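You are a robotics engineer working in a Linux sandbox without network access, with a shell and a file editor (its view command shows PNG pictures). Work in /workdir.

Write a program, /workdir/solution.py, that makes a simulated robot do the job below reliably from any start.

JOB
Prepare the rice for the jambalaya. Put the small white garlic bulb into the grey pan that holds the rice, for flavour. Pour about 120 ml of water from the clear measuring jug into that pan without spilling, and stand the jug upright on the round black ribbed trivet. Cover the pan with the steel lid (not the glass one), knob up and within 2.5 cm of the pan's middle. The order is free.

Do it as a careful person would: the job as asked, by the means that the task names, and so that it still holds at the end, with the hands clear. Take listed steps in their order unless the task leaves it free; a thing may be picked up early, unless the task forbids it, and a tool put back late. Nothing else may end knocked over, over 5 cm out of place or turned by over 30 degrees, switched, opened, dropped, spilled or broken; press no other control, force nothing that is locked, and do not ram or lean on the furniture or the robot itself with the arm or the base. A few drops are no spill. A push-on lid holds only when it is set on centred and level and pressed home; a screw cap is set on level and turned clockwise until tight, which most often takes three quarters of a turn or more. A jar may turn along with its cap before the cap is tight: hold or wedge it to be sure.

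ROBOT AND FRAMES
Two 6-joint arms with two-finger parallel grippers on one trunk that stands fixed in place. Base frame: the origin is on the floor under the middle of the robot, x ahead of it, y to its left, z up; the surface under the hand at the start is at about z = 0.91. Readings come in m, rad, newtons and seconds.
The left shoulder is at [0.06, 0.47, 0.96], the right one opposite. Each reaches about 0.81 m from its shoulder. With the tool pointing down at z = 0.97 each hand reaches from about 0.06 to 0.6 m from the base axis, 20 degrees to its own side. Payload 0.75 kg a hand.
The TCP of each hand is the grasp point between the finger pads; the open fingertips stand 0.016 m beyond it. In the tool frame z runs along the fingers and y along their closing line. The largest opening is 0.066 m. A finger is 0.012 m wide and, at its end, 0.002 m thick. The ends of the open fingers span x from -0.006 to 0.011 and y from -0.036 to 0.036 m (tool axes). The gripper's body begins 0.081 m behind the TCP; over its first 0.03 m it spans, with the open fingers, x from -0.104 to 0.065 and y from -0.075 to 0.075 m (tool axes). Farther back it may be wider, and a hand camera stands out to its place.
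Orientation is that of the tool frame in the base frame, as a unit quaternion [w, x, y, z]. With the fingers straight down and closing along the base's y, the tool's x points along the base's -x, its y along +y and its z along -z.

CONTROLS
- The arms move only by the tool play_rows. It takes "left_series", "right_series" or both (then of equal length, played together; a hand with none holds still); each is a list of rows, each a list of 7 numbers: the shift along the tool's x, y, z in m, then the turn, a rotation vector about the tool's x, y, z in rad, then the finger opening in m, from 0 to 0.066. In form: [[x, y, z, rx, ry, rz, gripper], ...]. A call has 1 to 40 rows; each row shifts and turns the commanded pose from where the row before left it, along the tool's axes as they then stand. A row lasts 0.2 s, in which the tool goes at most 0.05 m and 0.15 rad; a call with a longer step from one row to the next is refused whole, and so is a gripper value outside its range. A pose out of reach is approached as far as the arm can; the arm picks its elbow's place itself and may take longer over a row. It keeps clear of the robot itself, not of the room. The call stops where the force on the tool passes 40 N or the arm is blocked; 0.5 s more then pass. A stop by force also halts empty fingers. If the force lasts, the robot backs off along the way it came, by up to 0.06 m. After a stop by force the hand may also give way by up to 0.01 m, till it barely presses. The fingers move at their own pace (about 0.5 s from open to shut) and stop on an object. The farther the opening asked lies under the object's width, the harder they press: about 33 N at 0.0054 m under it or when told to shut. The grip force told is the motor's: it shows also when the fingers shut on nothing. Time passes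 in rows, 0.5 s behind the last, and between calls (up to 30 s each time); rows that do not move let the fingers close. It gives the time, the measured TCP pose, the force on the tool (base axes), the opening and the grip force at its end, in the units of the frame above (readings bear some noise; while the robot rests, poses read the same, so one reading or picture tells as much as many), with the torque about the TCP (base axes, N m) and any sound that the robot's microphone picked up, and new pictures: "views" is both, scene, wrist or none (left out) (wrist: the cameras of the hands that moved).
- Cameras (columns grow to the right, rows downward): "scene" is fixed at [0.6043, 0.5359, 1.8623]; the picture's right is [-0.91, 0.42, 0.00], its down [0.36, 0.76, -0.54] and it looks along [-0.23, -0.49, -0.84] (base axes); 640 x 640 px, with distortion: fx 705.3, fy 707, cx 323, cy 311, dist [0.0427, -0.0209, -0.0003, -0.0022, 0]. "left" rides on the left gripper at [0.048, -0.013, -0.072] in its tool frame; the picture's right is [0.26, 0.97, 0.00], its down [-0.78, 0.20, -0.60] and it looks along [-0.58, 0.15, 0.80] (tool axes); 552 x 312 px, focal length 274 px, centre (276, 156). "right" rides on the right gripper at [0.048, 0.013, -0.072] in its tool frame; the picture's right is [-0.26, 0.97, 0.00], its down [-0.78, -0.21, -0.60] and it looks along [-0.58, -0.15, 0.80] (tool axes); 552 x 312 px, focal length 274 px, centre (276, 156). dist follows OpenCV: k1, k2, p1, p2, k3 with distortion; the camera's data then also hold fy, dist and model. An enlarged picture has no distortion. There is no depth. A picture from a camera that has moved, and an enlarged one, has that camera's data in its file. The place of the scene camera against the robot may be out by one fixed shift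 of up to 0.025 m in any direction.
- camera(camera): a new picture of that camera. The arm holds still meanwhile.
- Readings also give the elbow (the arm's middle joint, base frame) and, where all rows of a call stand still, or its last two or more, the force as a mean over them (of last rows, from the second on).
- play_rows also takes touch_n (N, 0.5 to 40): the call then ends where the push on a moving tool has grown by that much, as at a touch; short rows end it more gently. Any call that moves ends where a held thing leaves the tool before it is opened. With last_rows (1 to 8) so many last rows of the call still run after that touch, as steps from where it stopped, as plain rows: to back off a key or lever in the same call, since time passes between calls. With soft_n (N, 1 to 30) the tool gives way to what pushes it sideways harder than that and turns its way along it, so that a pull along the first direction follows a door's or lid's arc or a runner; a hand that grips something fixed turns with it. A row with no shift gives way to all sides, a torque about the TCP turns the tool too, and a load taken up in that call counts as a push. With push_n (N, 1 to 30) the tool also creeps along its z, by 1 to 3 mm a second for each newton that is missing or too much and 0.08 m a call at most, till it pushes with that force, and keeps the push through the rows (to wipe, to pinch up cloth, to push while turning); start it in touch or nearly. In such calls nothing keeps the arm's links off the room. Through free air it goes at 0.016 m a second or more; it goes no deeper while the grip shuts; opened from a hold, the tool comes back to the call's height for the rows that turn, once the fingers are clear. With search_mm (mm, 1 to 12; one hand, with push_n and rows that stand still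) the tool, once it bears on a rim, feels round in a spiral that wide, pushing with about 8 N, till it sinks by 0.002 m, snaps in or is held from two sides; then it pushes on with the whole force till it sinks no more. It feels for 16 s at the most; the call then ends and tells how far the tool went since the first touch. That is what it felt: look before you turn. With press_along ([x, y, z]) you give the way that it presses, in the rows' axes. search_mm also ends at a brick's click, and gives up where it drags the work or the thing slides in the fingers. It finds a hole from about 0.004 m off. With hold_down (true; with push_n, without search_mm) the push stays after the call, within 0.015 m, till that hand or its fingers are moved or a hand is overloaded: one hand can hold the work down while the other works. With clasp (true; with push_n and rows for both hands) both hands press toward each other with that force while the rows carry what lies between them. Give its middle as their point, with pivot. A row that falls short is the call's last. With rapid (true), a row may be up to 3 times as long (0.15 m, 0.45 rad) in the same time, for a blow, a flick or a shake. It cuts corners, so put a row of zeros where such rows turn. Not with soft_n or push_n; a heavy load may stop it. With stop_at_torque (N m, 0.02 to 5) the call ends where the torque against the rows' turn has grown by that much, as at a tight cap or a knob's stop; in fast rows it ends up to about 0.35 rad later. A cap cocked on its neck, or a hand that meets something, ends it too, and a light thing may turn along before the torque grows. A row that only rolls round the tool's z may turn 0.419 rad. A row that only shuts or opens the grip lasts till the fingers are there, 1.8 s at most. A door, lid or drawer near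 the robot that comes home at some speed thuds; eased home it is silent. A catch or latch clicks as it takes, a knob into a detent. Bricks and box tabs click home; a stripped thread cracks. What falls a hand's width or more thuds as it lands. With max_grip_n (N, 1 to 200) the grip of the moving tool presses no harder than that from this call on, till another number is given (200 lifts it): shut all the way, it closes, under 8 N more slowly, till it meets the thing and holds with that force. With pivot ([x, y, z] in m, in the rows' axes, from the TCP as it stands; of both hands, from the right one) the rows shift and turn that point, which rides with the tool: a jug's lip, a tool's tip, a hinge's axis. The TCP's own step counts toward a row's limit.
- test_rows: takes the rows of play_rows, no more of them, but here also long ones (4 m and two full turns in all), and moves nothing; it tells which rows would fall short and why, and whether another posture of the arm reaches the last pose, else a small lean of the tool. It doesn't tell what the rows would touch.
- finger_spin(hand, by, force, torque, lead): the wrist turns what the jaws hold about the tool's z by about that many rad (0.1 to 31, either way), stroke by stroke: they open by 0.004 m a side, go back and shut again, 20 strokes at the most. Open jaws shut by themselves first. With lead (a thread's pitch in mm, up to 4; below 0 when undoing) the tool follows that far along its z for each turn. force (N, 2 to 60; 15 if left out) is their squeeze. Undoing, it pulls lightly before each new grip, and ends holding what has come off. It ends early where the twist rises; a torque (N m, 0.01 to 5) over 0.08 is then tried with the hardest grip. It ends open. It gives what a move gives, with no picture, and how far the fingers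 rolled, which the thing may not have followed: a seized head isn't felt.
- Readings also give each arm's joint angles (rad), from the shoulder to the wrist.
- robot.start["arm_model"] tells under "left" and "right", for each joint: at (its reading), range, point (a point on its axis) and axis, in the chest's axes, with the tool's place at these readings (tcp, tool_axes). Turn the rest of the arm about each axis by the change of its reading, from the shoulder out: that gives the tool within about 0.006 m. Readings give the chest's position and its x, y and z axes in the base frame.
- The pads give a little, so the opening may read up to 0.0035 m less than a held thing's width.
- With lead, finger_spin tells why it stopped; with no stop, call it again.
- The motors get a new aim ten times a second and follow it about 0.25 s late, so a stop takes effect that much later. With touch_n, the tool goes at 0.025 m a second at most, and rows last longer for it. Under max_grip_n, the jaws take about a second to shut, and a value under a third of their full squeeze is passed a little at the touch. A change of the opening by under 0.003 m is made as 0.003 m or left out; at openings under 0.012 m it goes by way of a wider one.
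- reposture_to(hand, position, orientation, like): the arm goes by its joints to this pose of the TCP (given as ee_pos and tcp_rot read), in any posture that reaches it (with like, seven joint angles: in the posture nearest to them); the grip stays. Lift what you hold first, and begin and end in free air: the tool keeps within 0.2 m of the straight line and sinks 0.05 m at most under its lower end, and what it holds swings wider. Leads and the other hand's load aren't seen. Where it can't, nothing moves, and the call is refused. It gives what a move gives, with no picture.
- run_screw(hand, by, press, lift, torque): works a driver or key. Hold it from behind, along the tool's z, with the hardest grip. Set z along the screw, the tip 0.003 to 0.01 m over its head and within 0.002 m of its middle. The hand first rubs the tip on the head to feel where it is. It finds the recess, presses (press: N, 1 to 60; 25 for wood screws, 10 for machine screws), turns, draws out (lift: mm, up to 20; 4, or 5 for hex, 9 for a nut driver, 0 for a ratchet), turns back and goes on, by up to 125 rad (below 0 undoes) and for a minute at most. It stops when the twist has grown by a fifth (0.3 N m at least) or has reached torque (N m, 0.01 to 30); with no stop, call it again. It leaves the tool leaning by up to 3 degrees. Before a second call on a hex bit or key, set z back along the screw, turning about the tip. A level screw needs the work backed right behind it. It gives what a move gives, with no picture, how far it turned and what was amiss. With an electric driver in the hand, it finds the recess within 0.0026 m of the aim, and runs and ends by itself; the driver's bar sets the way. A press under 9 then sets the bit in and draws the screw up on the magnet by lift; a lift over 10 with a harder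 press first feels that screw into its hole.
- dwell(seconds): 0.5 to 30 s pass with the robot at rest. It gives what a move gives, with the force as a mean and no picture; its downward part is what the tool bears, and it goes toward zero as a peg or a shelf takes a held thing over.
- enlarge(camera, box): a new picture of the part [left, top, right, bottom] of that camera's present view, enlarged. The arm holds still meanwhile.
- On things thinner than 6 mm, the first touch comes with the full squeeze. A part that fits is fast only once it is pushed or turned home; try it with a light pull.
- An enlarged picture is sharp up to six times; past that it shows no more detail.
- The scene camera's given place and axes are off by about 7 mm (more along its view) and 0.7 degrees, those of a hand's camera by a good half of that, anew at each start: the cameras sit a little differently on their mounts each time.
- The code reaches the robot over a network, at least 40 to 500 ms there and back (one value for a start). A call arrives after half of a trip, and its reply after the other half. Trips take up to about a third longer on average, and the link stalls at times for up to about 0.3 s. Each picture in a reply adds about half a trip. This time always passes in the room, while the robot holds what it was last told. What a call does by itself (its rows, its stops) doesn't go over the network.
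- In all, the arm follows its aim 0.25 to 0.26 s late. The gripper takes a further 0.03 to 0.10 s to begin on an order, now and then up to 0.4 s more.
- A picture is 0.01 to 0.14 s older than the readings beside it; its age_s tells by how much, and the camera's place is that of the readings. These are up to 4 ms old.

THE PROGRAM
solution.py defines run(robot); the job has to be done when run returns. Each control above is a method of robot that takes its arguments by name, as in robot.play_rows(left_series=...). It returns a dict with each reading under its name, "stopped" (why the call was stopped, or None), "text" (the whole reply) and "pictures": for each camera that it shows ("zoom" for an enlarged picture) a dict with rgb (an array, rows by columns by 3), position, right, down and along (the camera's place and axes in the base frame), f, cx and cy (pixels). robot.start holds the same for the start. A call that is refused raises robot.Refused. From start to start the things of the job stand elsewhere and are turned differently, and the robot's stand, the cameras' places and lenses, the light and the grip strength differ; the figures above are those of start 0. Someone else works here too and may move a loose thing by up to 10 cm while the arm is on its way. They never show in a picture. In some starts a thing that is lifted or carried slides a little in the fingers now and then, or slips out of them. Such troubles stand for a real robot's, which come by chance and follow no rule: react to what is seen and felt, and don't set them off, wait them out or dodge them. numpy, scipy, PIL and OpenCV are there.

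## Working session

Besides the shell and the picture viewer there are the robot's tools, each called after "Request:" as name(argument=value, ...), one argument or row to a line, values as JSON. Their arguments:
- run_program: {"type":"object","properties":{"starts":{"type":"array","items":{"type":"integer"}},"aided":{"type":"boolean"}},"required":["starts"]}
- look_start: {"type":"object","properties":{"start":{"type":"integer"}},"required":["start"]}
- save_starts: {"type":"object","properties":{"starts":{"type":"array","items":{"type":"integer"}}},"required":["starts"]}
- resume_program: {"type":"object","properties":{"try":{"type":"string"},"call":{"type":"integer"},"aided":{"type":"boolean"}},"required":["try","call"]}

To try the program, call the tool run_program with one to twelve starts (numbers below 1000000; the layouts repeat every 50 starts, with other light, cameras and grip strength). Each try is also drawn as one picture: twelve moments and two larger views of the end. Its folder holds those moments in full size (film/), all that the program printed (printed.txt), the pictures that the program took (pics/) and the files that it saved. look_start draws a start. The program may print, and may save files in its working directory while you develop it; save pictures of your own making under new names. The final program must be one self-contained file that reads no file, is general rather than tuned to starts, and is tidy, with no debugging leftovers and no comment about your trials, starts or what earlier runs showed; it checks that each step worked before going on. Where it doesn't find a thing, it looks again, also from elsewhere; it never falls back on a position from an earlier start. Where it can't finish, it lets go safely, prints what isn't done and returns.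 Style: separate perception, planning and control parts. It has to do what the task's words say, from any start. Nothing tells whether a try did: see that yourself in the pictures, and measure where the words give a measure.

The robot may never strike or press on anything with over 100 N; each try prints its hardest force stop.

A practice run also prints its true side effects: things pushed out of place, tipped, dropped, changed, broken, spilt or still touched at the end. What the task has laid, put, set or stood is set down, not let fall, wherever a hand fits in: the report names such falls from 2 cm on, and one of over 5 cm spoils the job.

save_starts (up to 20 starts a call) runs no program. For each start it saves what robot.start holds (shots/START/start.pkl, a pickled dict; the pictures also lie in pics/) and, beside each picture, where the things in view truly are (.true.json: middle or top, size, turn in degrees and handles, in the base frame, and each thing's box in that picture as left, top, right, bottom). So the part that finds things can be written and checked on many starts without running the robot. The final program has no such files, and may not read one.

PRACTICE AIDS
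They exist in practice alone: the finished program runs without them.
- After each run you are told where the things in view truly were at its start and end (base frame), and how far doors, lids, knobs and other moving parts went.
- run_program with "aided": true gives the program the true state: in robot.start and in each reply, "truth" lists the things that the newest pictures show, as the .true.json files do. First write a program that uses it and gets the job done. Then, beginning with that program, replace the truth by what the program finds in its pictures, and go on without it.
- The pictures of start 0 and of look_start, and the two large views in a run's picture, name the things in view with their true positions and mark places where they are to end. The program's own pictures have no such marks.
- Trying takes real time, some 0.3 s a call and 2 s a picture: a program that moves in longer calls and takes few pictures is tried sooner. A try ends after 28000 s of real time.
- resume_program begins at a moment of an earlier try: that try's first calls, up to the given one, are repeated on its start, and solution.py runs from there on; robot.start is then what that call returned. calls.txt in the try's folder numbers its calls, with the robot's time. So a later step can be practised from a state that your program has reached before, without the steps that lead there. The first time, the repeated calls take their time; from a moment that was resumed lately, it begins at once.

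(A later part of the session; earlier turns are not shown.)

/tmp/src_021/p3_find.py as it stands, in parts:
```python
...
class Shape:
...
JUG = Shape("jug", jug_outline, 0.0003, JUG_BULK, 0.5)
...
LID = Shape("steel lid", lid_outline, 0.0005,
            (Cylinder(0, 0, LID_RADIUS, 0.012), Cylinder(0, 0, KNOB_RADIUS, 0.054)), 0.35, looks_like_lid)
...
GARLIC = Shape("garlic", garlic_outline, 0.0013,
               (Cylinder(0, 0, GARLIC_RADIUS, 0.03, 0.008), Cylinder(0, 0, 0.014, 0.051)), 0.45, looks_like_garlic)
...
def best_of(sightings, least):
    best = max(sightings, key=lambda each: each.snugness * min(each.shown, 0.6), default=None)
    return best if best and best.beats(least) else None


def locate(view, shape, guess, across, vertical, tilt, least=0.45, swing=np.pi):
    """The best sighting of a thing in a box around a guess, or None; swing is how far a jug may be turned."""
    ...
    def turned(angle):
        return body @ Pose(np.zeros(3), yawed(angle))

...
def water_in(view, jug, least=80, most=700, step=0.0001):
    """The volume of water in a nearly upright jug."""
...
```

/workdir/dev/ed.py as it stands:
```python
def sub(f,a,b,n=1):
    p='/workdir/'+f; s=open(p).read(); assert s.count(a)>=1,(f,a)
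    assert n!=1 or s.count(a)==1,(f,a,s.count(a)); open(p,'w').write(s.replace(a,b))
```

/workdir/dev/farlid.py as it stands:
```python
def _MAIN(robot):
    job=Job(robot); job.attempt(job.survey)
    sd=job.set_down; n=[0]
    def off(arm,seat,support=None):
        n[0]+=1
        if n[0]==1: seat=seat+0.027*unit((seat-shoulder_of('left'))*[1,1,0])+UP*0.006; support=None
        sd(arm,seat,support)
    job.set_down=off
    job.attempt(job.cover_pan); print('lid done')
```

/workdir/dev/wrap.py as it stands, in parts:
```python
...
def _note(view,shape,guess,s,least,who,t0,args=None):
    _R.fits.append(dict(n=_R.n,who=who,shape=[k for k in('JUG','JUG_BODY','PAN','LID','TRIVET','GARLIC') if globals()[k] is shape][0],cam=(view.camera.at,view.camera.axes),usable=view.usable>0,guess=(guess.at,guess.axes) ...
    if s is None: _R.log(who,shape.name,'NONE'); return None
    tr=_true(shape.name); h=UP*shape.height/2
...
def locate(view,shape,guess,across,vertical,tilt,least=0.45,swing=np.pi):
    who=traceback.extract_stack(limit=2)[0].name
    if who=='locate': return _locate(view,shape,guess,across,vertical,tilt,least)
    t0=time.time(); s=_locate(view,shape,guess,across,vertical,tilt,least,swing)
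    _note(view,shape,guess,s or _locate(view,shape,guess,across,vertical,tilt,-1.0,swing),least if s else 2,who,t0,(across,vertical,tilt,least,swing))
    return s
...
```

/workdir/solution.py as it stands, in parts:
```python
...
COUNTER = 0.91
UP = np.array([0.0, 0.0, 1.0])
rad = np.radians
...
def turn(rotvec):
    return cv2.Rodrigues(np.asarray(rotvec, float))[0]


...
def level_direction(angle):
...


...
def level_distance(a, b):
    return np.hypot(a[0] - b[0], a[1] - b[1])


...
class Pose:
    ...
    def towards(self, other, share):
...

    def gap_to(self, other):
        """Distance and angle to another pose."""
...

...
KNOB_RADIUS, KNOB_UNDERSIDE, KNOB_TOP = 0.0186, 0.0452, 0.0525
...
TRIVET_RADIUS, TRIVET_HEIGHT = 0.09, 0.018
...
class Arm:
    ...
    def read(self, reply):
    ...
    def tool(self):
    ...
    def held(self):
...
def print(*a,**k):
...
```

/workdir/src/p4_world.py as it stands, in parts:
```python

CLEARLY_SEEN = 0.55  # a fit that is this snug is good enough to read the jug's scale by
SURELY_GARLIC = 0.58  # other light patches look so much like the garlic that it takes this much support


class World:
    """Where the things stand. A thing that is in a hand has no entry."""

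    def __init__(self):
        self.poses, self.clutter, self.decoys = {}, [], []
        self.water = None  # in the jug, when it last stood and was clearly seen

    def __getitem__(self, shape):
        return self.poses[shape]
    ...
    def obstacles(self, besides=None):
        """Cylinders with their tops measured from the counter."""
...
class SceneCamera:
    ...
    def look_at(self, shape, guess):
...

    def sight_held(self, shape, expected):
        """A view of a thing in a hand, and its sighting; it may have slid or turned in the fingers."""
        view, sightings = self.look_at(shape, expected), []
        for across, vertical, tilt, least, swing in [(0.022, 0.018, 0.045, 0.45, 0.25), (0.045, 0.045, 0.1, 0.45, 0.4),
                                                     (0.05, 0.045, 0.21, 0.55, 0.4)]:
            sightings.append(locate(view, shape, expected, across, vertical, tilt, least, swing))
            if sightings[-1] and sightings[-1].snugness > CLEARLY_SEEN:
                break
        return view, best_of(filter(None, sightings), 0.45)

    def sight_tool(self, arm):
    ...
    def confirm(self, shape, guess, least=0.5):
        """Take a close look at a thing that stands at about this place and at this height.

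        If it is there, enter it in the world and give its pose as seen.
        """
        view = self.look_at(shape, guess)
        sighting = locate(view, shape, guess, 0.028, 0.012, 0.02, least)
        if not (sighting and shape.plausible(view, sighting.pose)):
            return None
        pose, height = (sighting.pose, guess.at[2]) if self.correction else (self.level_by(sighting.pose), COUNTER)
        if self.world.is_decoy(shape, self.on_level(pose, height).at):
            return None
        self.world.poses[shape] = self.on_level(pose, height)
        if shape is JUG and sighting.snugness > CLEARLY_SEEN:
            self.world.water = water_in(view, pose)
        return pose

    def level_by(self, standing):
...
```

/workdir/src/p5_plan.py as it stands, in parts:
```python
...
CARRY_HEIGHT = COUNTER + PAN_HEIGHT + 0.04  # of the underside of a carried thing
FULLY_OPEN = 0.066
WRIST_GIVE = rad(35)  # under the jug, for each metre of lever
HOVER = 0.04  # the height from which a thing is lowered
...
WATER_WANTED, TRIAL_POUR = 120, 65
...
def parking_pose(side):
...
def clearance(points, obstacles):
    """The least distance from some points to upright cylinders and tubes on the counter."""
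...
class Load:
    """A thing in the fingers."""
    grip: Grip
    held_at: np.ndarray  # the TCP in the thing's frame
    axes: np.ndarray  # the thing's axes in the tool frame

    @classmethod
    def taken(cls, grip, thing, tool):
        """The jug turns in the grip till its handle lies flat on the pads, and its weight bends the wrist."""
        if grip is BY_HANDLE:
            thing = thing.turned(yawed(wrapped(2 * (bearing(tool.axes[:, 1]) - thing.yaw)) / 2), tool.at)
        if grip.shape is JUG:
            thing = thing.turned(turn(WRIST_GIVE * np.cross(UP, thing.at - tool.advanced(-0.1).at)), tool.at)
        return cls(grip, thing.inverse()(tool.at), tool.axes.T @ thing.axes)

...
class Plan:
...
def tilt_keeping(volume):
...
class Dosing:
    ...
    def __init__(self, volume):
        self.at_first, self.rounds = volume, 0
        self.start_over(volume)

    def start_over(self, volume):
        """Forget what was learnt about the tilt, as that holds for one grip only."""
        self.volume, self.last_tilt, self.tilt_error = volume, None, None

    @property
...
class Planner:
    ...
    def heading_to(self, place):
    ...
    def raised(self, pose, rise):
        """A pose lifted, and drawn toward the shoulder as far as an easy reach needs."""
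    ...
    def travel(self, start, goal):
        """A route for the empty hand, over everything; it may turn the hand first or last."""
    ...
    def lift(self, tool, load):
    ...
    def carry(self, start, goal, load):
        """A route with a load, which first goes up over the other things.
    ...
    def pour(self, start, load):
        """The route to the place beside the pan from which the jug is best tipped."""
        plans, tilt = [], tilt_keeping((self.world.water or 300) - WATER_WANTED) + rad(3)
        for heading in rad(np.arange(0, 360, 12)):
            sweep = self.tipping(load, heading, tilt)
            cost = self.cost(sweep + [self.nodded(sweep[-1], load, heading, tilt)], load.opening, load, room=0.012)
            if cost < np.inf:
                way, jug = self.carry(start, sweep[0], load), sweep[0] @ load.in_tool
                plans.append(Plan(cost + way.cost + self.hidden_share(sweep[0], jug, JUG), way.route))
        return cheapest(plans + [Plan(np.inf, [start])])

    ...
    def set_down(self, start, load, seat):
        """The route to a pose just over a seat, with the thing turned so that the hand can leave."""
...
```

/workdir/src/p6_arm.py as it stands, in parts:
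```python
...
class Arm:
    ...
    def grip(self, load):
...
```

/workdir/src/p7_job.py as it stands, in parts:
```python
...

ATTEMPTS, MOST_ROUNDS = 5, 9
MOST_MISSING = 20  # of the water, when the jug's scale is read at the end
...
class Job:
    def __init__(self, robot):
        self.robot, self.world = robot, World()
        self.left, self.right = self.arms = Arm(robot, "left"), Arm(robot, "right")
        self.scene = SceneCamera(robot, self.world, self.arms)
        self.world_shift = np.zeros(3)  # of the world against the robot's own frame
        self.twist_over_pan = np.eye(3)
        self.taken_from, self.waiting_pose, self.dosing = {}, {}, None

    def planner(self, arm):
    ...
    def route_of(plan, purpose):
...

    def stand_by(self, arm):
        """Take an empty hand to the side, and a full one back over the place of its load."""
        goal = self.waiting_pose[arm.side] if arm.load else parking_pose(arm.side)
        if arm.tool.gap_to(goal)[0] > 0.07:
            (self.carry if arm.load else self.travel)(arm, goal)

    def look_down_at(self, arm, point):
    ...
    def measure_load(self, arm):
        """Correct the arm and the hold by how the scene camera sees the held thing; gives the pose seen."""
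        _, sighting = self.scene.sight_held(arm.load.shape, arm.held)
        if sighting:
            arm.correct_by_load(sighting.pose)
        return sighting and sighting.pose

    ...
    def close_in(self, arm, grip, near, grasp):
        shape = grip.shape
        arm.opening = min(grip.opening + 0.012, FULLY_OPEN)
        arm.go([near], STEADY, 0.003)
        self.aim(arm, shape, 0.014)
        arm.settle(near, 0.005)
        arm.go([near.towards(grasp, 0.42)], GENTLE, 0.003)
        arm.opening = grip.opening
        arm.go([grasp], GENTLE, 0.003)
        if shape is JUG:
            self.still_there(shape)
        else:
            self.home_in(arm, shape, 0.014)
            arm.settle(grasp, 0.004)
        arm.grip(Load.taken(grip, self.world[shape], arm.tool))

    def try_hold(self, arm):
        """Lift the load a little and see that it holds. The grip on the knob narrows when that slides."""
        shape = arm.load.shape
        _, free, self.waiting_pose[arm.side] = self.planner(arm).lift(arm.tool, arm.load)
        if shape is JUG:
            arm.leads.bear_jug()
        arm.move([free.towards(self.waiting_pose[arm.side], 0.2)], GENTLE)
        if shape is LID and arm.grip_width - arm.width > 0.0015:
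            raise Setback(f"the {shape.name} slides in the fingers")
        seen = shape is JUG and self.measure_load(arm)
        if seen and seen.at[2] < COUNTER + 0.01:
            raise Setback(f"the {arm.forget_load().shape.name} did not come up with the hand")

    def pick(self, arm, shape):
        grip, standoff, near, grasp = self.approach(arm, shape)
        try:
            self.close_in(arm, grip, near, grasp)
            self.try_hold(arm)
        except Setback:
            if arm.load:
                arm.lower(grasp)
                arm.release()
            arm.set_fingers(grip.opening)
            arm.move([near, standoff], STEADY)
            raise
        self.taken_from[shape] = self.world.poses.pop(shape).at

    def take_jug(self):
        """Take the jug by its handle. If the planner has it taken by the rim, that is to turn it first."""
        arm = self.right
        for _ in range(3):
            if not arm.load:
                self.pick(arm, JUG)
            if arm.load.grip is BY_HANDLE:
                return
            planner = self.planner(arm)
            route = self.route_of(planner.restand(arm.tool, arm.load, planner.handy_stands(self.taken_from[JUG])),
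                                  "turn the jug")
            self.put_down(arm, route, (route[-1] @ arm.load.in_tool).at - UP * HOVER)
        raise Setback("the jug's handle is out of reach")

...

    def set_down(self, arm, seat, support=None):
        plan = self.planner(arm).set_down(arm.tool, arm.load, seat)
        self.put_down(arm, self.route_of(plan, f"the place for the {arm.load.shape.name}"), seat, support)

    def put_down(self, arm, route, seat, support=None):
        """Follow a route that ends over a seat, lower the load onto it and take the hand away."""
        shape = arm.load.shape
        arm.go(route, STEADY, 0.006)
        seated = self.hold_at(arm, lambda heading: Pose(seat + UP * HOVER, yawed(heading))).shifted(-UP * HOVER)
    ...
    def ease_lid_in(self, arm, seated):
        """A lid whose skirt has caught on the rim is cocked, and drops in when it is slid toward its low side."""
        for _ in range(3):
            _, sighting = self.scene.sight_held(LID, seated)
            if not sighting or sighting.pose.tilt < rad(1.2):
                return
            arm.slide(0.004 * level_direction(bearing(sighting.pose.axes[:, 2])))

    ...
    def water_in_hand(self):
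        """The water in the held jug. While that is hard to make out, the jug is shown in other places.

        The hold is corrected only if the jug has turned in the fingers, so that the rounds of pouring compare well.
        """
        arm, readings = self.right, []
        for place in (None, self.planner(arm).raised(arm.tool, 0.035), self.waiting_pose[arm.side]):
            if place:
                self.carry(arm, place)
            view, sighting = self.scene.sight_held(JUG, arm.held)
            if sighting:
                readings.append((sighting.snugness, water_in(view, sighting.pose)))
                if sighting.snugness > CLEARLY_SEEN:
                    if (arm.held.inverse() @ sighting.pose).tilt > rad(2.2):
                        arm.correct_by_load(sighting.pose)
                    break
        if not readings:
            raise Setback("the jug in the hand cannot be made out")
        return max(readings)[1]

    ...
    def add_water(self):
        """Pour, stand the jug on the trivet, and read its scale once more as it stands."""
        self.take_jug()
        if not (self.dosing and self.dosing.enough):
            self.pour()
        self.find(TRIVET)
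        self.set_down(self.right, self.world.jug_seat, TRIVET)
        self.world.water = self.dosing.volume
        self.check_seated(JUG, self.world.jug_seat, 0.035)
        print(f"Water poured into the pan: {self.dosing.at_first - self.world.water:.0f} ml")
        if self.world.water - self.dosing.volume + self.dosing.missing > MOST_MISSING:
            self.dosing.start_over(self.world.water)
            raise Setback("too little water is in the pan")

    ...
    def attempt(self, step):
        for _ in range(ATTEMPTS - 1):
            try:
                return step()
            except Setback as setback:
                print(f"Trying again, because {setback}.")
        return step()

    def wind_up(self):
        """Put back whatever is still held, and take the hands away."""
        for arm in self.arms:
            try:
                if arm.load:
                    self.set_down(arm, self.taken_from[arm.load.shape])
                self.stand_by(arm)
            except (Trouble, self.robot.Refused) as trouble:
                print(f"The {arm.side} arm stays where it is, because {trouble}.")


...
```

```bash
cd /workdir && cat src/p1_engine.py; sed -n 1,400p src/p3_find.py
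```

```text
# ======================================================================================
# Perception: pictures and outline fitting
# ======================================================================================

GROUP = 4  # neighbouring outline points that are judged together


class View:
    """One picture, with the camera that took it."""

    def __init__(self, picture, camera=None):
        self.rgb = picture["rgb"].astype(np.float32)
        self.height, self.width = self.rgb.shape[:2]
        self.camera = camera or self.reported_camera(picture)
        self.focal = np.array([picture["f"], picture.get("fy", picture["f"])])
        self.centre = np.array([picture["cx"], picture["cy"]]) - 0.5
        self.distortion = picture.get("dist")
        self.usable = np.zeros((self.height, self.width), np.float32)
        self.usable[3:-3, 3:-3] = 1
        grey = self.rgb.mean(axis=2)
        red, green, blue = np.moveaxis(self.rgb, 2, 0)
        self.layers = {"light": np.log(grey + 25),
                       "teal": (0.75 * green + 0.25 * blue - red) / (grey + 40),
                       "warm": (red - blue) / (grey + 40)}
        self.slopes = {}

    @staticmethod
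    def reported_camera(picture):
        axes = np.column_stack([picture["right"], picture["down"], picture["along"]])
        return Pose(np.array(picture["position"], float), Rotation.from_matrix(axes).as_matrix())

    def project(self, points):
        local = (points - self.camera.at) @ self.camera.axes
        flat = local[..., :2] / np.maximum(local[..., 2:], 1e-3)
        if self.distortion is not None:
            k1, k2, p1, p2, k3 = self.distortion
            x, y = np.moveaxis(np.clip(flat, -1.2, 1.2), -1, 0)
            r2 = x * x + y * y
            gain = r2 * (k1 + r2 * (k2 + r2 * k3))
            flat = flat + np.stack([x * gain + 2 * p1 * x * y + p2 * (r2 + 2 * x * x),
                                    y * gain + 2 * p2 * x * y + p1 * (r2 + 2 * y * y)], axis=-1)
        return flat * self.focal + self.centre

    def place_of(self, pixel, height):
        """Where the ray through a pixel passes a height."""
        ray = self.camera.axes @ [*((pixel - self.centre) / self.focal), 1.0]
        return self.camera.at + ray * (height - self.camera.at[2]) / min(ray[2], -1e-3)

    def pixels_per_metre(self, point):
        return self.focal[0] / max((point - self.camera.at) @ self.camera.axes[:, 2], 0.02)

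    @staticmethod
    def sample(image, pixels):
        rows = pixels.reshape(-1, pixels.shape[-2], 2).astype(np.float32)
        parts = [cv2.remap(image, rows[i:i + 30000], None, cv2.INTER_LINEAR) for i in range(0, len(rows), 30000)]
        return np.concatenate(parts).reshape(pixels.shape[:-1] + image.shape[2:])

    def shows(self, pixels):
        return self.sample(self.usable, pixels) > 0.99

    def frames(self, points, margin):
        """Which points lie in the picture or within a margin around it."""
        pixels, size = self.project(points), np.array([self.width, self.height])
        return (np.abs(pixels - size / 2) < size / 2 + margin).all(axis=-1)

    def hide(self, points):
        """Ignore the part of the picture that a convex body covers."""
        ahead = points[(points - self.camera.at) @ self.camera.axes[:, 2] > 0.01]
        if len(ahead) > 2:
            hull = cv2.convexHull(np.clip(self.project(ahead), -5000, 5000).round().astype(np.int32))
            cv2.fillConvexPoly(self.usable, hull, 0)
            cv2.polylines(self.usable, [hull], True, 0, 7)

    def slope(self, layer, blur, pixels, normals):
        """First and second derivative of a layer across an outline, in units of the blur."""
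        if (layer, blur) not in self.slopes:
            smooth = cv2.GaussianBlur(self.layers[layer], (0, 0), blur)
            dy, dx = np.gradient(smooth)
            xx = cv2.Sobel(smooth, -1, 2, 0, ksize=1)
            yy = cv2.Sobel(smooth, -1, 0, 2, ksize=1)
            self.slopes[layer, blur] = (np.dstack([dx, dy]) * (2.5 * blur),
                                        np.dstack([xx, np.gradient(dx, axis=0), yy]) * (2.5 * blur ** 2))
        first, second = (self.sample(image, pixels) for image in self.slopes[layer, blur])
        nx, ny = normals[..., 0], normals[..., 1]
        return (first[..., 0] * nx + first[..., 1] * ny,
                second[..., 0] * nx * nx + 2 * second[..., 1] * nx * ny + second[..., 2] * ny * ny)

    def contrast(self, kind, blur, pixels, normals, pool=lambda values: values):
        """How well the picture shows an edge of this kind; 1 is just distinct."""
        step, bend = map(pool, self.slope("light", blur, pixels, normals))
        if kind == "dark inside":
            return np.maximum(step, 0) / 0.2
        if kind == "finger":
            return np.maximum(step, -0.7 * step) / 0.11
        if kind == "step":
            return np.abs(step) / 0.06
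        if kind == "glint":
            return np.maximum(-bend, 0) / 0.03
        if kind == "glass":
            return np.hypot(step, bend) / 0.03
        if kind == "water":
            fading = -pool(self.slope("teal", blur, pixels, normals)[0])
            return np.maximum(fading / 0.02 + np.minimum(np.abs(step), 0.15) / 0.15, 0)
        fading = -pool(self.slope("warm", blur, pixels, normals)[0])
        return np.maximum(fading / 0.03 + np.minimum(np.abs(step), 0.3) / 0.2, 0)


def clarity(contrast):
    return contrast ** 2 / (1 + contrast ** 2)


def outward(pixels):
    """Normals of a pictured curve; they point out of a circle that runs anticlockwise seen from above."""
    tangent = np.gradient(pixels, axis=-2)
    tangent /= np.linalg.norm(tangent, axis=-1, keepdims=True) + 1e-9
    return np.stack([-tangent[..., 1], tangent[..., 0]], axis=-1)


def match(view, curves, blur, shifts, rotations=np.eye(3), stride=GROUP):
    """Mean clarity of an outline, given as (kind, points) pairs, in each of many places."""
    total, shown, count = 0, 0, 0
    for kind, points in curves:
        pixels = view.project(points[::stride] @ np.swapaxes(rotations, -1, -2) + shifts[:, None])
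        visible = view.shows(pixels)
        total = total + (clarity(view.contrast(kind, blur, pixels, outward(pixels))) * visible).sum(axis=1)
        shown = shown + visible.sum(axis=1)
        count += pixels.shape[1]
    return total / np.maximum(shown, 0.6 * count)


def peaks(places, scores, apart, count):
    """The best places that lie apart from each other."""
    scores, found = scores.copy(), []
    for _ in range(min(count, len(scores))):
        best = np.argmax(scores)
        if scores[best] > 0:
            found.append(places[best])
        scores[np.linalg.norm(places - places[best], axis=1) < apart] = 0
    return found


def nearest_edges(view, kind, pixels, normals, reach, blur):
    """For each group of outline points: how far across it the best edge lies, and its clarity."""
    across = np.arange(-np.ceil(2 * reach + 1), np.ceil(2 * reach + 1) + 0.1, 0.5 * blur)
    probes = pixels[:, None] + normals[:, None] * across[:, None]

    def pool(values):
        return values.reshape(-1, GROUP, len(across)).mean(axis=1)

    contrast = view.contrast(kind, blur, probes, normals[:, None], pool)
    visible = pool(view.shows(probes)) == 1
    left, middle, right = contrast[:, :-2], contrast[:, 1:-1], contrast[:, 2:]
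    summit = (middle > left) & (middle >= right) & visible[:, 1:-1]
    merit = summit * middle / (2 + middle) * np.exp(-0.5 * (across[1:-1] / reach) ** 2)
    chosen = np.arange(len(merit)), merit.argmax(axis=1)
    left, middle, right = left[chosen], middle[chosen], right[chosen]
    fine = np.clip(0.5 * (right - left) / np.maximum(2 * middle - left - right, 1e-9), -0.5, 0.5)
    in_sight = visible[:, len(across) // 2]
    return across[1:-1][chosen[1]] + fine * 0.5 * blur, clarity(middle) * summit[chosen] * in_sight, in_sight


@dataclass
class Sighting:
    pose: Pose
    support: float  # the share of the visible outline that lies on clear edges
    shown: float  # the share of the outline that is in the picture
    snugness: float  # like the support, but counting only edges that lie right on the outline

    @property
    def merit(self):
        return self.support * min(1.0, self.shown / 0.6)

    def beats(self, least):
        """Whether the support is enough; the less is shown, the more it takes."""
        return self.shown > 0.15 and self.support > least + 0.3 * max(0.6 - self.shown, 0)


def fit_outline(view, curves, pose, spread, reach, slack=1.0, pivot=None):
    """Shift and turn a rigid outline, given in its own frame, until it lies on edges of the picture.

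    spread tells how far it is expected from pose (three shifts, three turns), reach how many
    pixels off it may begin, and slack how many it may stay off for want of a perfect model.
    """
    points = np.concatenate([curve for _, curve in curves])
    ends = np.cumsum([len(curve) for _, curve in curves])[:-1]
    pivot = pose(points.mean(axis=0)) if pivot is None else pivot
    spread, offset = np.asarray(spread, float), np.zeros(6)

    def placed(offset):
        return pose.turned(turn(offset[3:] * spread[3:]), pivot).shifted(offset[:3] * spread[:3])

    for width in [*np.geomspace(max(reach, 1.5 * slack), 1.5 * slack, 6), 1.5 * slack]:
        pixels = view.project(placed(offset)(points))
        parts = np.split(pixels, ends)
        normals = [outward(part) for part in parts]
        edges = [nearest_edges(view, kind, part, normal, width, 2.0 if width > 4 else 1.0)
                 for (kind, _), part, normal in zip(curves, parts, normals)]
        gaps, weights, seen = (np.concatenate(part) for part in zip(*edges))
        moves = np.stack([view.project(placed(offset + 0.01 * axis)(points)) - pixels for axis in np.eye(6)])
        jacobian = (moves * np.concatenate(normals)).sum(axis=2).reshape(6, -1, GROUP).mean(axis=2).T / 0.01
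        step, noise = np.zeros(6), 0.6 * width
        for _ in range(5):
            trust = weights / (1 + ((gaps - jacobian @ step) / noise) ** 2) ** 2 / noise ** 2
            information = jacobian.T @ (jacobian * trust[:, None]) + np.eye(6)
            step = np.linalg.solve(information, jacobian.T @ (trust * gaps) - offset)
        offset += step
    shares, misfit = weights / max(seen.sum(), 1), np.abs(gaps) / slack
    return Sighting(placed(offset), shares @ (misfit < 1.5), seen.mean(), shares @ np.exp(-misfit ** 2))


def colour_of(view, points):
    """Median colour of those points that the picture shows."""
    pixels = view.project(points)
    visible = view.shows(pixels)
    return np.median(view.sample(view.rgb, pixels)[visible], axis=0) + 1 if visible.sum() > 5 else None


def disc(radius, height):
    return np.concatenate([circle(radius * share, height, 24) for share in (0.35, 0.7, 1.0)])


def tint(view, inside, around):
    """Colour of some points as a multiple of the colour of their surroundings."""
    inner, outer = colour_of(view, inside), colour_of(view, around)
    return np.ones(3) if inner is None or outer is None else inner / outer


def looks_like_pan(view, pose):
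    return tint(view, pose(circle(0.075, PAN_HEIGHT)), pose(circle(0.09, PAN_HEIGHT))).mean() < 0.7


def looks_like_lid(view, pose):
    """It has a dark knob in its middle; under a glare, only the knob's edge is dark."""
    edge = [(kind, pose(points)) for kind, points in knob_outline(pose.inverse()(view.camera.at))]
    return (tint(view, pose(disc(0.015, KNOB_TOP - 0.003)), pose(circle(0.05, 0.02))).mean() < 0.8
            or match(view, edge, 1.5, np.zeros((1, 3)), stride=1)[0] > 0.4)


def looks_like_trivet(view, pose):
    return tint(view, pose(circle(0.086, 0.016)), pose(circle(0.115, 0.0))).mean() < 0.8


def looks_like_garlic(view, pose):
    """It is among the lightest things in the picture, and a little warmer in colour than the counter."""
    skin = pose(disc(0.016, 0.022))
    colour, (red, green, blue) = colour_of(view, skin), tint(view, skin, pose(circle(0.05, 0.0)))
    light = colour is not None and colour[1] > 0.5 * np.percentile(view.rgb[::8, ::8, 1], 85)
    return light and green > 0.6 and 1.02 < red / blue < 1.6 and red > 0.99 * green


def garlic_shows_in(view, pan):
    """Whether a smooth, light patch that is redder than the grey rim lies within the pan's mouth."""
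    rim = colour_of(view, pan(circle(0.09, PAN_HEIGHT)))
    if rim is None:
        return False
    mouth = np.zeros((view.height, view.width), np.uint8)
    cv2.fillConvexPoly(mouth, view.project(pan(circle(0.078, PAN_HEIGHT, 48))).round().astype(np.int32), 1)
    red, green, _ = np.moveaxis(cv2.GaussianBlur(view.rgb, (0, 0), 2) / rim, 2, 0)
    light = view.layers["light"]
    grain = cv2.GaussianBlur(np.abs(light - cv2.GaussianBlur(light, (0, 0), 2)), (0, 0), 2)
    patch = (mouth > 0) & (red > 1.04 * green) & (green > 0.5) & (grain < 0.06)
    return np.sqrt(patch.sum()) / view.pixels_per_metre(pan.at) > 0.014


@dataclass(frozen=True)
class Cylinder:
    x: float
    y: float
    radius: float
    top: float
    bottom: float = 0.0
    hollow: float = -1.0  # the inner radius of a tube


@dataclass(frozen=True, eq=False)
class Shape:
    name: str
    outline: callable
    slack: float  # by how much the real outline may differ from this one
    bulk: tuple  # cylinders that enclose it, the widest first
    least_support: float  # that it has in a close look, even when something hovers over it
    colour_test: callable = None
    most_blur: float = 4.0  # in pixels, that its edges stand

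    @property
    def radius(self):
        return self.bulk[0].radius

    @property
    def height(self):
        return max(part.top for part in self.bulk)

    @cached_property
    def hull(self):
        return np.concatenate([circle(part.radius, z, 8 + int(200 * part.radius)) + [part.x, part.y, 0]
                               for part in self.bulk
                               for z in np.linspace(part.bottom, part.top, 2 + int((part.top - part.bottom) / 0.02))])

    def curves(self, view, pose):
        return self.outline(pose.inverse()(view.camera.at))

    def plausible(self, view, pose):
        return self.colour_test is None or self.colour_test(view, pose)


JUG_BULK = (Cylinder(0, 0, 0.06, JUG_HEIGHT, 0.09), Cylinder(0, 0, 0.0555, 0.075),
            Cylinder(-0.058, 0, 0.013, JUG_HEIGHT, 0.135), Cylinder(0.094, 0, 0.011, 0.137, 0.03))
JUG = Shape("jug", jug_outline, 0.0003, JUG_BULK, 0.5)
JUG_BODY = Shape("jug", jug_without_heading, 0.0003, JUG_BULK, 0.5)
JUG_RIM = Shape("jug", round_rim, 0.0004, JUG_BULK, 0.5, most_blur=1.5)
PAN = Shape("pan", pan_outline, 0.0007,
            (Cylinder(0, 0, PAN_FLANGE, PAN_HEIGHT, hollow=PAN_MOUTH),), 0.42, looks_like_pan)
LID = Shape("steel lid", lid_outline, 0.0005,
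            (Cylinder(0, 0, LID_RADIUS, 0.012), Cylinder(0, 0, KNOB_RADIUS, 0.054)), 0.35, looks_like_lid)
TRIVET = Shape("trivet", trivet_outline, 0.0008,
               (Cylinder(0, 0, TRIVET_RADIUS, TRIVET_HEIGHT),), 0.28, looks_like_trivet)
GARLIC = Shape("garlic", garlic_outline, 0.0013,
               (Cylinder(0, 0, GARLIC_RADIUS, 0.03, 0.008), Cylinder(0, 0, 0.014, 0.051)), 0.45, looks_like_garlic)


def rough_scores(view, shape, pose, across, vertical):
    """Shifts of the pose within a flat box, spaced to suit the picture, and how well each fits."""
    middle = pose(UP * shape.height / 2)
    ray, distance = unit(middle - view.camera.at), np.linalg.norm(middle - view.camera.at)
    scale = view.focal[0] / distance
    blur = float(np.clip(round(shape.radius * scale / 20) / 2 + 0.5, 1.5, shape.most_blur))
    step = 1.5 * blur / scale
    side = unit(np.cross(ray, UP + [1e-3, 0, 0]))
    axes = np.array([side, np.cross(ray, side), ray])
    limits = np.array([across, across, vertical])
    steps = [step, step, min(step * distance / shape.radius, vertical / max(abs(ray[2]), 0.1))]
    ticks = [np.arange(-np.ceil(size / each), np.ceil(size / each) + 1) * each
             for size, each in zip(np.abs(axes) @ limits, steps)]
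    shifts = np.stack(np.meshgrid(*ticks), axis=-1).reshape(-1, 3) @ axes
    shifts = shifts[(np.abs(shifts) <= limits).all(axis=1)]
    shifts = shifts[view.frames(middle + shifts, shape.radius * scale)]
    if not len(shifts):
        return shifts, np.zeros(0)
    curves = [(kind, pose(points)) for kind, points in shape.curves(view, pose)]
    return shifts, match(view, curves, blur, shifts)


def likely_poses(view, shape, guesses, across, vertical, count):
    """The most promising poses in boxes around one or more guesses of the same orientation."""
    rough = [rough_scores(view, shape, guess, across, vertical) for guess in guesses]
    places = np.concatenate([guess.at + shifts for guess, (shifts, _) in zip(guesses, rough)])
    scores = np.concatenate([scores for _, scores in rough])
    return [Pose(at, guesses[0].axes) for at in peaks(places, scores, 0.4 * shape.radius, count)]


def polish(view, shape, pose, spread, reach):
    slack = max(1.0, shape.slack * view.pixels_per_metre(pose(UP * shape.height / 2)))
    return fit_outline(view, shape.curves(view, pose), pose, spread, reach, slack)


def refine(view, shape, pose, tilt, twist=1e-4, shift=(0.01, 0.01, 0.01)):
    """Fit a thing that is nearly in place; tilt and twist tell how far its orientation may be off."""
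    spread = [*shift, tilt, tilt, twist]
    reach = 3 + shape.radius * view.pixels_per_metre(pose(UP * shape.height / 2)) * (0.04 + 0.7 * tilt)
    return polish(view, shape, polish(view, shape, pose, spread, reach).pose, np.multiply(spread, 0.3), 2.5)


def best_of(sightings, least):
    best = max(sightings, key=lambda each: each.snugness * min(each.shown, 0.6), default=None)
    return best if best and best.beats(least) else None


def locate(view, shape, guess, across, vertical, tilt, least=0.45, swing=np.pi):
    """The best sighting of a thing in a box around a guess, or None; swing is how far a jug may be turned."""
    if shape is JUG:
        rim = locate(view, JUG_RIM, guess, across, vertical, tilt, 0.2)
        jug = rim and with_heading(view, rim.pose, swing, 0.2)
        return jug and best_of(snuggest_jug(view, jug.pose), least)
    leans = [np.zeros(3)]
    if tilt > 0.04:
        leans += [tilt * level_direction(angle) for angle in rad(np.arange(0, 360, 60))]
    guesses = [guess.turned(turn(lean), guess(UP * shape.height / 2)) for lean in leans]
    shift = np.minimum([across, across, vertical], 0.02) / 2
    sightings = [refine(view, shape, pose, min(tilt, 0.04), shift=shift)
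                 for each in guesses for pose in likely_poses(view, shape, [each], across, vertical, 2)]
    return best_of(sightings + [polish(view, shape, guess, [*shift, 0.02, 0.02, 1e-4], 4)], least)


def heading_score(view, jug):
    """How well spout and handle show; the handle counts less, as other edges of the glass look like it."""
    spout, handle = [("glint", jug_rim()[92:132])], jug_handle(jug.inverse()(view.camera.at))
    return sum(weight * match(view, curves, 1.5, jug.at[None], jug.axes, stride=2)[0]
               for weight, curves in [(0.6, spout), (0.4, handle)])


def with_heading(view, body, swing=np.pi, least=0.45):
    """The whole jug, given its round body: spout and handle are tried at every heading within a swing.

    A small swing means that the heading is roughly known, and then small turns are preferred.
    """
    def turned(angle):
        return body @ Pose(np.zeros(3), yawed(angle))

    def score(angle):
        return heading_score(view, turned(angle)) * np.exp(-2 * angle ** 2 * (swing < 1))

    angles = np.arange(-swing, swing, rad(2))
    rated = []
    for angle, in peaks(angles[:, None], np.array([score(angle) for angle in angles]) + 1e-6, 0.15, 4):
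        sighting = refine(view, JUG, turned(angle), 0.01, 0.04, [0.002] * 3)
        rated.append((score(angle) + sighting.snugness, sighting))
    best = max(rated, key=lambda each: each[0])[1]
    return best if best.beats(least) else None


def with_water(view, start):
    """The jug and its water fitted together."""
    pose = fit_outline(view, JUG.curves(view, start), start, [0.003] * 3 + [0.005, 0.005, 0.03], 4).pose
    eye, level = pose.inverse()(view.camera.at), level_of(water_in(view, pose, step=0.0004))
    curves = jug_outline(eye) + water_outline(eye, level, pose.axes.T @ UP)
    return fit_outline(view, curves, pose, [0.003] * 3 + [0.007, 0.007, 0.02], 3)


def snuggest_jug(view, jug):
    """Glass shows many edges side by side, so the fit is begun from several depths and leans."""
    sightings = []
    for depths, nods in [((-0.03, -0.015, 0, 0.015, 0.03), (-1.3, 0, 1.3)), ((-0.009, 0, 0.009), (-0.9, 0.9))]:
        top = jug(UP * JUG_HEIGHT)
        ray = unit(top - view.camera.at)
        sightings += [with_water(view, jug.turned(turn(nod * unit(np.cross(ray, UP))), top).shifted(depth * ray))
                      for depth in depths for nod in rad(nods)]
        jug = max(sightings, key=lambda each: each.snugness).pose
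    return sightings


def register(view, things, tcp, angle):
    """The motion that lays several things, all together, on the picture of a hand that may be turned by an angle."""
    curves = [(kind, pose(points)) for shape, pose in things.items() for kind, points in shape.curves(view, pose)]
    curves = [(kind, points) for kind, points in curves if view.frames(points, 0).mean() > 0.15]
    if not curves:
        return None
    ticks = np.linspace(-angle, angle, 2 * int(angle / rad(2)) * 2 + 1)
    swings = np.stack(np.meshgrid(ticks, ticks, ticks[::2]), axis=-1).reshape(-1, 3) @ view.camera.axes.T
    rotations = Rotation.from_rotvec(swings).as_matrix()
    scores = match(view, curves, 3.0, tcp - rotations @ tcp, rotations)
    sightings = []
    for swing in peaks(swings, scores, rad(3), 4):
        rough = Pose(tcp - turn(swing) @ tcp, turn(swing))
        first = fit_outline(view, curves, rough, [0.005] * 3 + [0.02] * 3, 9, 2.0, tcp)
        sightings.append(fit_outline(view, curves, first.pose, [0.002] * 3 + [0.007] * 3, 3, 1.5, tcp))
    best = best_of(sightings, 0.45)
    return best if best and best.shown > 0.25 else None


def water_in(view, jug, least=80, most=700, step=0.0001):
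    """The volume of water in a nearly upright jug."""
    levels = np.arange(level_of(least), level_of(most), step)
    pixels = view.project(jug(water_edge(levels, jug.axes.T @ UP)))
    visible = view.shows(pixels)
    edges = clarity(view.contrast("water", 1.5, pixels, outward(pixels)) / 2) * visible
    scores = edges.sum(axis=1) / np.maximum(visible.sum(axis=1), 0.5 * pixels.shape[1])
    return volume_at(levels[scores.argmax()])


def spice_jars(view):
    """The places of all round yellow patches the size of a jar's cap."""
    red, green, blue = np.moveaxis(cv2.GaussianBlur(view.rgb, (0, 0), 1.0), 2, 0)
    yellow = (green > 1.5 * blue + 15) & (green > 0.66 * red) & (green < 1.05 * red) & (view.usable > 0)
    _, _, stats, middles = cv2.connectedComponentsWithStats(yellow.astype(np.uint8))
    jars = []
    for (_, _, width, height, area), middle in zip(stats[1:], middles[1:]):
        place = view.place_of(middle, COUNTER + 0.098)
        if 0.02 < np.sqrt(area) / view.pixels_per_metre(place) < 0.055 and area > 0.4 * max(width, height) ** 2:
            jars.append(place)
    return jars


def sight_fingers(view, tool, opening, across):
    """The tool's pose by its fingertips, in a picture from afar.

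    That does not show their depth, so it is chosen to keep them near the expected place, above all its height.
    """
    curves = finger_silhouette(tool.inverse()(view.camera.at), opening)
    both_show = np.concatenate([view.shows(view.project(tool(points))) for _, points in curves]).mean() > 0.7
    spread = [0.004, 0.004, 1e-4] + [0.06 if both_show else 0.015] * 3
    ticks = np.arange(-across, across + 0.001, 0.002)
    shifts, sightings = np.stack(np.meshgrid(ticks, ticks, 0.0), axis=-1).reshape(-1, 3), []
    for swing in rad([-7, 0, 7] if both_show else [0]):
        guess = tool.turned(yawed(swing), tool.at)
        scores = match(view, [(kind, guess(points)) for kind, points in curves], 3.0, shifts)
        for start in map(guess.shifted, peaks(shifts, scores, 0.005, 3)):
            sightings.append(fit_outline(view, curves, start, spread, 7, 1.5, start.at))
    best = best_of(sightings, 0.45)
    if not best:
        return None
    ray, weights = best.pose.at - view.camera.at, np.array([1, 1, 3.5])
    return best.pose.shifted(ray * ((weights * ray) @ (tool.at - best.pose.at)) / ((weights * ray) @ ray))


def camera_mount(picture, tool, opening):
    """The hand camera's pose in the tool frame, corrected by where it shows the fingers."""
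    reported = tool.inverse() @ View.reported_camera(picture)
    view, curves = View(picture, reported), finger_outline(opening)
    shifts = np.mgrid[-12:13:1.5, -12:13:1.5, -8:9:4].reshape(3, -1).T / 1000
    rough = Pose(shifts[match(view, curves, 2.0, shifts).argmax()], np.eye(3))
    fingers = fit_outline(view, curves, rough, [0.005] * 3 + [0.007] * 3, 6)
    return fingers.pose.inverse() @ reported if fingers.support > 0.5 else reported
```

```bash
cd /workdir && cp -r src /tmp/src_before_putback && cat > /tmp/e1.py <<'EOF'
import sys; sys.path.insert(0,'dev')
from ed import sub
# --- perception
sub('src/p3_find.py','''def heading_score(view, jug):''','''def locate_held_lid(view, guess, hinge):
    """The best sighting of a lid whose knob may have swung in the fingers, about their closing line; or None."""
    guesses = [guess.turned(turn(swing * hinge), guess(UP * KNOB_UNDERSIDE))
               for swing in rad([0, -4, 4, -8, 8, -12, 12, -16, 16, -21, 21])]
    for across, least in [(0.022, 0.45), (0.045, 0.55)]:
        sighting = best_of(filter(None, (locate(view, LID, each, across, 0.016, 0.035) for each in guesses)), least)
        if sighting:
            return sighting
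    return None


def locate_held_jug(view, guess):
    """The best sighting of a jug that may have slid or turned in the fingers, or None."""
    sightings = []
    for across, vertical, tilt, least, swing in [(0.022, 0.018, 0.045, 0.45, 0.25), (0.045, 0.045, 0.1, 0.45, 0.4),
                                                 (0.05, 0.045, 0.21, 0.55, 0.4)]:
        sightings.append(locate(view, JUG, guess, across, vertical, tilt, least, swing))
        if sightings[-1] and sightings[-1].snugness > CLEARLY_SEEN:
            break
    return best_of(filter(None, sightings), 0.45)


def heading_score(view, jug):''')
sub('src/p4_world.py','''CLEARLY_SEEN = 0.55  # a fit that is this snug is good enough to read the jug's scale by
SURELY_GARLIC = 0.58  # other light patches look so much like the garlic that it takes this much support


class World:''','''class World:''')
sub('src/p1_engine.py','''GROUP = 4  # neighbouring outline points that are judged together
''','''GROUP = 4  # neighbouring outline points that are judged together
CLEARLY_SEEN = 0.55  # a fit that is this snug is good enough to read the jug's scale by
SURELY_GARLIC = 0.58  # other light patches look so much like the garlic that it takes this much support
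''')
sub('src/p4_world.py','''    def sight_held(self, shape, expected):
        """A view of a thing in a hand, and its sighting; it may have slid or turned in the fingers."""
        view, sightings = self.look_at(shape, expected), []
        for across, vertical, tilt, least, swing in [(0.022, 0.018, 0.045, 0.45, 0.25), (0.045, 0.045, 0.1, 0.45, 0.4),
                                                     (0.05, 0.045, 0.21, 0.55, 0.4)]:
            sightings.append(locate(view, shape, expected, across, vertical, tilt, least, swing))
            if sightings[-1] and sightings[-1].snugness > CLEARLY_SEEN:
                break
        return view, best_of(filter(None, sightings), 0.45)
''','''    def sight_held(self, arm, expected):
        """A view of the jug or the lid in a hand, and its sighting or None."""
        view = self.look_at(arm.load.shape, expected)
        if arm.load.shape is JUG:
            return view, locate_held_jug(view, expected)
        return view, locate_held_lid(view, expected, arm.tool.axes[:, 1])
''')
sub('src/p4_world.py','''        self.water = None  # in the jug, when it last stood and was clearly seen
''','''        self.water = None  # in the jug, when it last stood and was clearly seen
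        self.most_water = 280  # that it was seen to hold; a low guess till then
''')
sub('src/p4_world.py','''            self.world.water = water_in(view, pose)
''','''            self.world.water = water_in(view, pose)
            self.world.most_water = max(self.world.most_water, self.world.water)
''')
# --- planning
sub('src/p5_plan.py','''tilt_keeping((self.world.water or 300) - WATER_WANTED)''','''tilt_keeping(self.world.most_water - WATER_WANTED)''')
sub('src/p5_plan.py','''    axes: np.ndarray  # the thing's axes in the tool frame
''','''    axes: np.ndarray  # the thing's axes in the tool frame
    setbacks: int = 0  # while it was held
''')
sub('src/p5_plan.py','''        self.at_first, self.rounds = volume, 0
        self.start_over(volume)

    def start_over(self, volume):
        """Forget what was learnt about the tilt, as that holds for one grip only."""
        self.volume, self.last_tilt, self.tilt_error = volume, None, None
''','''        self.at_first, self.volume, self.rounds = volume, volume, 0
        self.last_tilt, self.tilt_error = None, None

    def note_new_grip(self):
        """Forget what was learnt about the tilt, as that holds for one grip only."""
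        self.last_tilt, self.tilt_error = None, None
''')
s=open('src/p5_plan.py').read()
s=s.rstrip('\n')+'''

    def put_back(self, start, load, place):
        """The route to a pose just over a place on the counter, or else over the nearest free spot beside it."""
        spots = [place] + [place + distance * level_direction(self.heading_to(place) + swing)
                           for distance in (0.05, 0.1) for swing in rad([180, 125, -125, 70, -70])]
        for spot in spots:
            free = clearance(spot + load.shape.hull, self.world.obstacles()) > 0.2 * level_distance(spot, place) - 0.003
            if free and spot[0] >= min(place[0], WELL_ON_COUNTER):
                plan = self.set_down(start, load, spot)
                if plan.cost < np.inf:
                    return plan
        return Plan(np.inf, [start])
'''
open('src/p5_plan.py','w').write(s)
sub('src/p5_plan.py','''FULLY_OPEN = 0.066
''','''WELL_ON_COUNTER = 0.42  # a thing that stands this far ahead is clear of the counter's edge
FULLY_OPEN = 0.066
''')
# --- job
J='src/p7_job.py'
sub(J,'ATTEMPTS, MOST_ROUNDS = 5, 9','ATTEMPTS, MOST_ROUNDS = 6, 9')
sub(J,'''        self.taken_from, self.waiting_pose, self.dosing = {}, {}, None
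''','''        self.taken_from = {}  # the place on the counter of each thing that has been picked up
        self.dosing = None
''')
sub(J,'''    def stand_by(self, arm):
        """Take an empty hand to the side, and a full one back over the place of its load."""
        goal = self.waiting_pose[arm.side] if arm.load else parking_pose(arm.side)
        if arm.tool.gap_to(goal)[0] > 0.07:
            (self.carry if arm.load else self.travel)(arm, goal)
''','''    def way_back(self, arm):
        plan = self.planner(arm).put_back(arm.tool, arm.load, self.taken_from[arm.load.shape])
        return self.route_of(plan, f"a place for the {arm.load.shape.name} on the counter")

    def stand_by(self, arm):
        """Take an empty hand to the side, and a full one back over the place of its load."""
        if arm.load and level_distance(arm.held.at, self.taken_from[arm.load.shape]) > 0.07:
            self.carry(arm, self.planner(arm).lift(self.way_back(arm)[-1], arm.load)[-1])
        elif not arm.load and arm.tool.gap_to(parking_pose(arm.side))[0] > 0.07:
            self.travel(arm, parking_pose(arm.side))
''')
sub(J,'''        _, sighting = self.scene.sight_held(arm.load.shape, arm.held)
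        if sighting:
            arm.correct_by_load''','''        sighting = arm.load.shape is not GARLIC and self.scene.sight_held(arm, arm.held)[1]
        if sighting:
            arm.correct_by_load''')
sub(J,'''        _, free, self.waiting_pose[arm.side] = self.planner(arm).lift(arm.tool, arm.load)
''','''        _, free, up = self.planner(arm).lift(arm.tool, arm.load)
''')
sub(J,'free.towards(self.waiting_pose[arm.side], 0.2)','free.towards(up, 0.2)')
sub(J,'''        self.taken_from[shape] = self.world.poses.pop(shape).at
''','''        place = self.world.poses.pop(shape).at
        if place[2] < COUNTER + TRIVET_HEIGHT / 2:
            self.taken_from[shape] = place
        if shape is JUG and self.dosing:
            self.dosing.note_new_grip()
''')
sub(J,'''            self.put_down(arm, route, (route[-1] @ arm.load.in_tool).at - UP * HOVER)
''','''            self.put_down(arm, route)
''')
sub(J,'''    def set_down(self, arm, seat, support=None):
        plan = self.planner(arm).set_down(arm.tool, arm.load, seat)
        self.put_down(arm, self.route_of(plan, f"the place for the {arm.load.shape.name}"), seat, support)

    def put_down(self, arm, route, seat, support=None):
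        """Follow a route that ends over a seat, lower the load onto it and take the hand away."""
        shape = arm.load.shape
''','''    def set_down(self, arm, seat, support):
        plan = self.planner(arm).set_down(arm.tool, arm.load, seat)
        self.put_down(arm, self.route_of(plan, f"the {support.name}"), support)

    def put_down(self, arm, route, support=None):
        """Follow a route that ends over a support or the counter, lower the load onto it and take the hand away."""
        shape, seat = arm.load.shape, (route[-1] @ arm.load.in_tool).at - UP * HOVER
''')
sub(J,'self.scene.sight_held(LID, seated)','self.scene.sight_held(arm, seated)')
sub(J,'''        for place in (None, self.planner(arm).raised(arm.tool, 0.035), self.waiting_pose[arm.side]):
            if place:
                self.carry(arm, place)
            view, sighting = self.scene.sight_held(JUG, arm.held)
''','''        for look in range(3):
            if look == 1:
                self.carry(arm, self.planner(arm).raised(arm.tool, 0.035))
            elif look == 2:
                self.stand_by(arm)
            view, sighting = self.scene.sight_held(arm, arm.held)
''')
sub(J,'''            self.dosing.start_over(self.world.water)
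''','''            self.dosing.volume = self.world.water
''')
sub(J,'''        for _ in range(ATTEMPTS - 1):
            try:
                return step()
            except Setback as setback:
                print(f"Trying again, because {setback}.")
        return step()
''','''        """Try a step again after a setback. A load with which it has failed twice is put back, to be taken anew."""
        for _ in range(ATTEMPTS - 1):
            try:
                for arm in self.arms:
                    if arm.load and arm.load.setbacks == 2:
                        self.put_down(arm, self.way_back(arm))
                return step()
            except Setback as setback:
                print(f"Trying again, because {setback}.")
                for arm in self.arms:
                    if arm.load:
                        arm.load.setbacks += 1
        return step()
''')
sub(J,'''                    self.set_down(arm, self.taken_from[arm.load.shape])
''','''                    self.put_down(arm, self.way_back(arm))
''')
EOF
python3 /tmp/e1.py && ./build.sh && awk 'length>120{print FILENAME":"FNR}' src/*.py; grep -n "waiting_pose\|start_over" src/*.py; head -5 src/p4_world.py; tail -5 src/p3_find.py; python3 -m pyflakes solution.py 2>&1 | head
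```

```text
class World:
    """Where the things stand. A thing that is in a hand has no entry."""

    view, curves = View(picture, reported), finger_outline(opening)
    shifts = np.mgrid[-12:13:1.5, -12:13:1.5, -8:9:4].reshape(3, -1).T / 1000
    rough = Pose(shifts[match(view, curves, 2.0, shifts).argmax()], np.eye(3))
    fingers = fit_outline(view, curves, rough, [0.005] * 3 + [0.007] * 3, 6)
    return fingers.pose.inverse() @ reported if fingers.support > 0.5 else reported
python3.13: No module named pyflakes
```

```bash
cd /workdir && cat > /tmp/e2.py <<'EOF'
import sys; sys.path.insert(0,'dev')
from ed import sub
J='src/p7_job.py'
sub(J,'''        place = self.world.poses.pop(shape).at
        if place[2] < COUNTER + TRIVET_HEIGHT / 2:
            self.taken_from[shape] = place
''','''        del self.world.poses[shape]
''')
sub(J,'''        arm.grip(Load.taken(grip, self.world[shape], arm.tool))
''','''        arm.grip(Load.taken(grip, self.world[shape], arm.tool))
        if self.world[shape].at[2] < COUNTER + TRIVET_HEIGHT / 2:
            self.taken_from[shape] = self.world[shape].at
''')
sub('src/p5_plan.py','''        for spot in spots:
            free = clearance(spot + load.shape.hull, self.world.obstacles()) > 0.2 * level_distance(spot, place) - 0.003
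            if free and spot[0] >= min(place[0], WELL_ON_COUNTER):
''','''        for spot in spots:
            room = clearance(spot + load.shape.hull, self.world.obstacles(besides=load.shape))
            if room > (0.0 if spot is place else 0.02) and spot[0] >= min(place[0], WELL_ON_COUNTER):
''')
EOF
python3 /tmp/e2.py && grep -n "sight_held" dev/*.py | head; sed -i "s/if who=='locate': return/if who in('locate','<genexpr>'): return/" dev/wrap.py && cat >> dev/wrap.py <<'EOF'
_lhl=locate_held_lid
def locate_held_lid(view,guess,hinge):
    s=_lhl(view,guess,hinge); _note(view,LID,guess,s,0.45,'sight_held',0); return s
EOF
./build.sh dev dev/farlid.py
```

```text
dev/drift.py:9:        if f['who']=='sight_held' and f['shape']=='JUG' and f['pose']: held=Pose(*f['pose'])
dev/head.py:5:        if f['who']=='sight_held' and f['shape']=='JUG':
dev/jugtest.py:8:            if f['shape']=='JUG' and f['who'] in('confirm','sight_held','measure_load','add_water','read_jug') and f['truth'] and shift is not None and f['truth']['tilt']<20:
dev/lidfit.py:14:            if f['shape']=='LID' and f['who'] in('sight_held','confirm') and f['n'] not in seen and f['guess'][0][2]>0.98 and f['truth']:
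```

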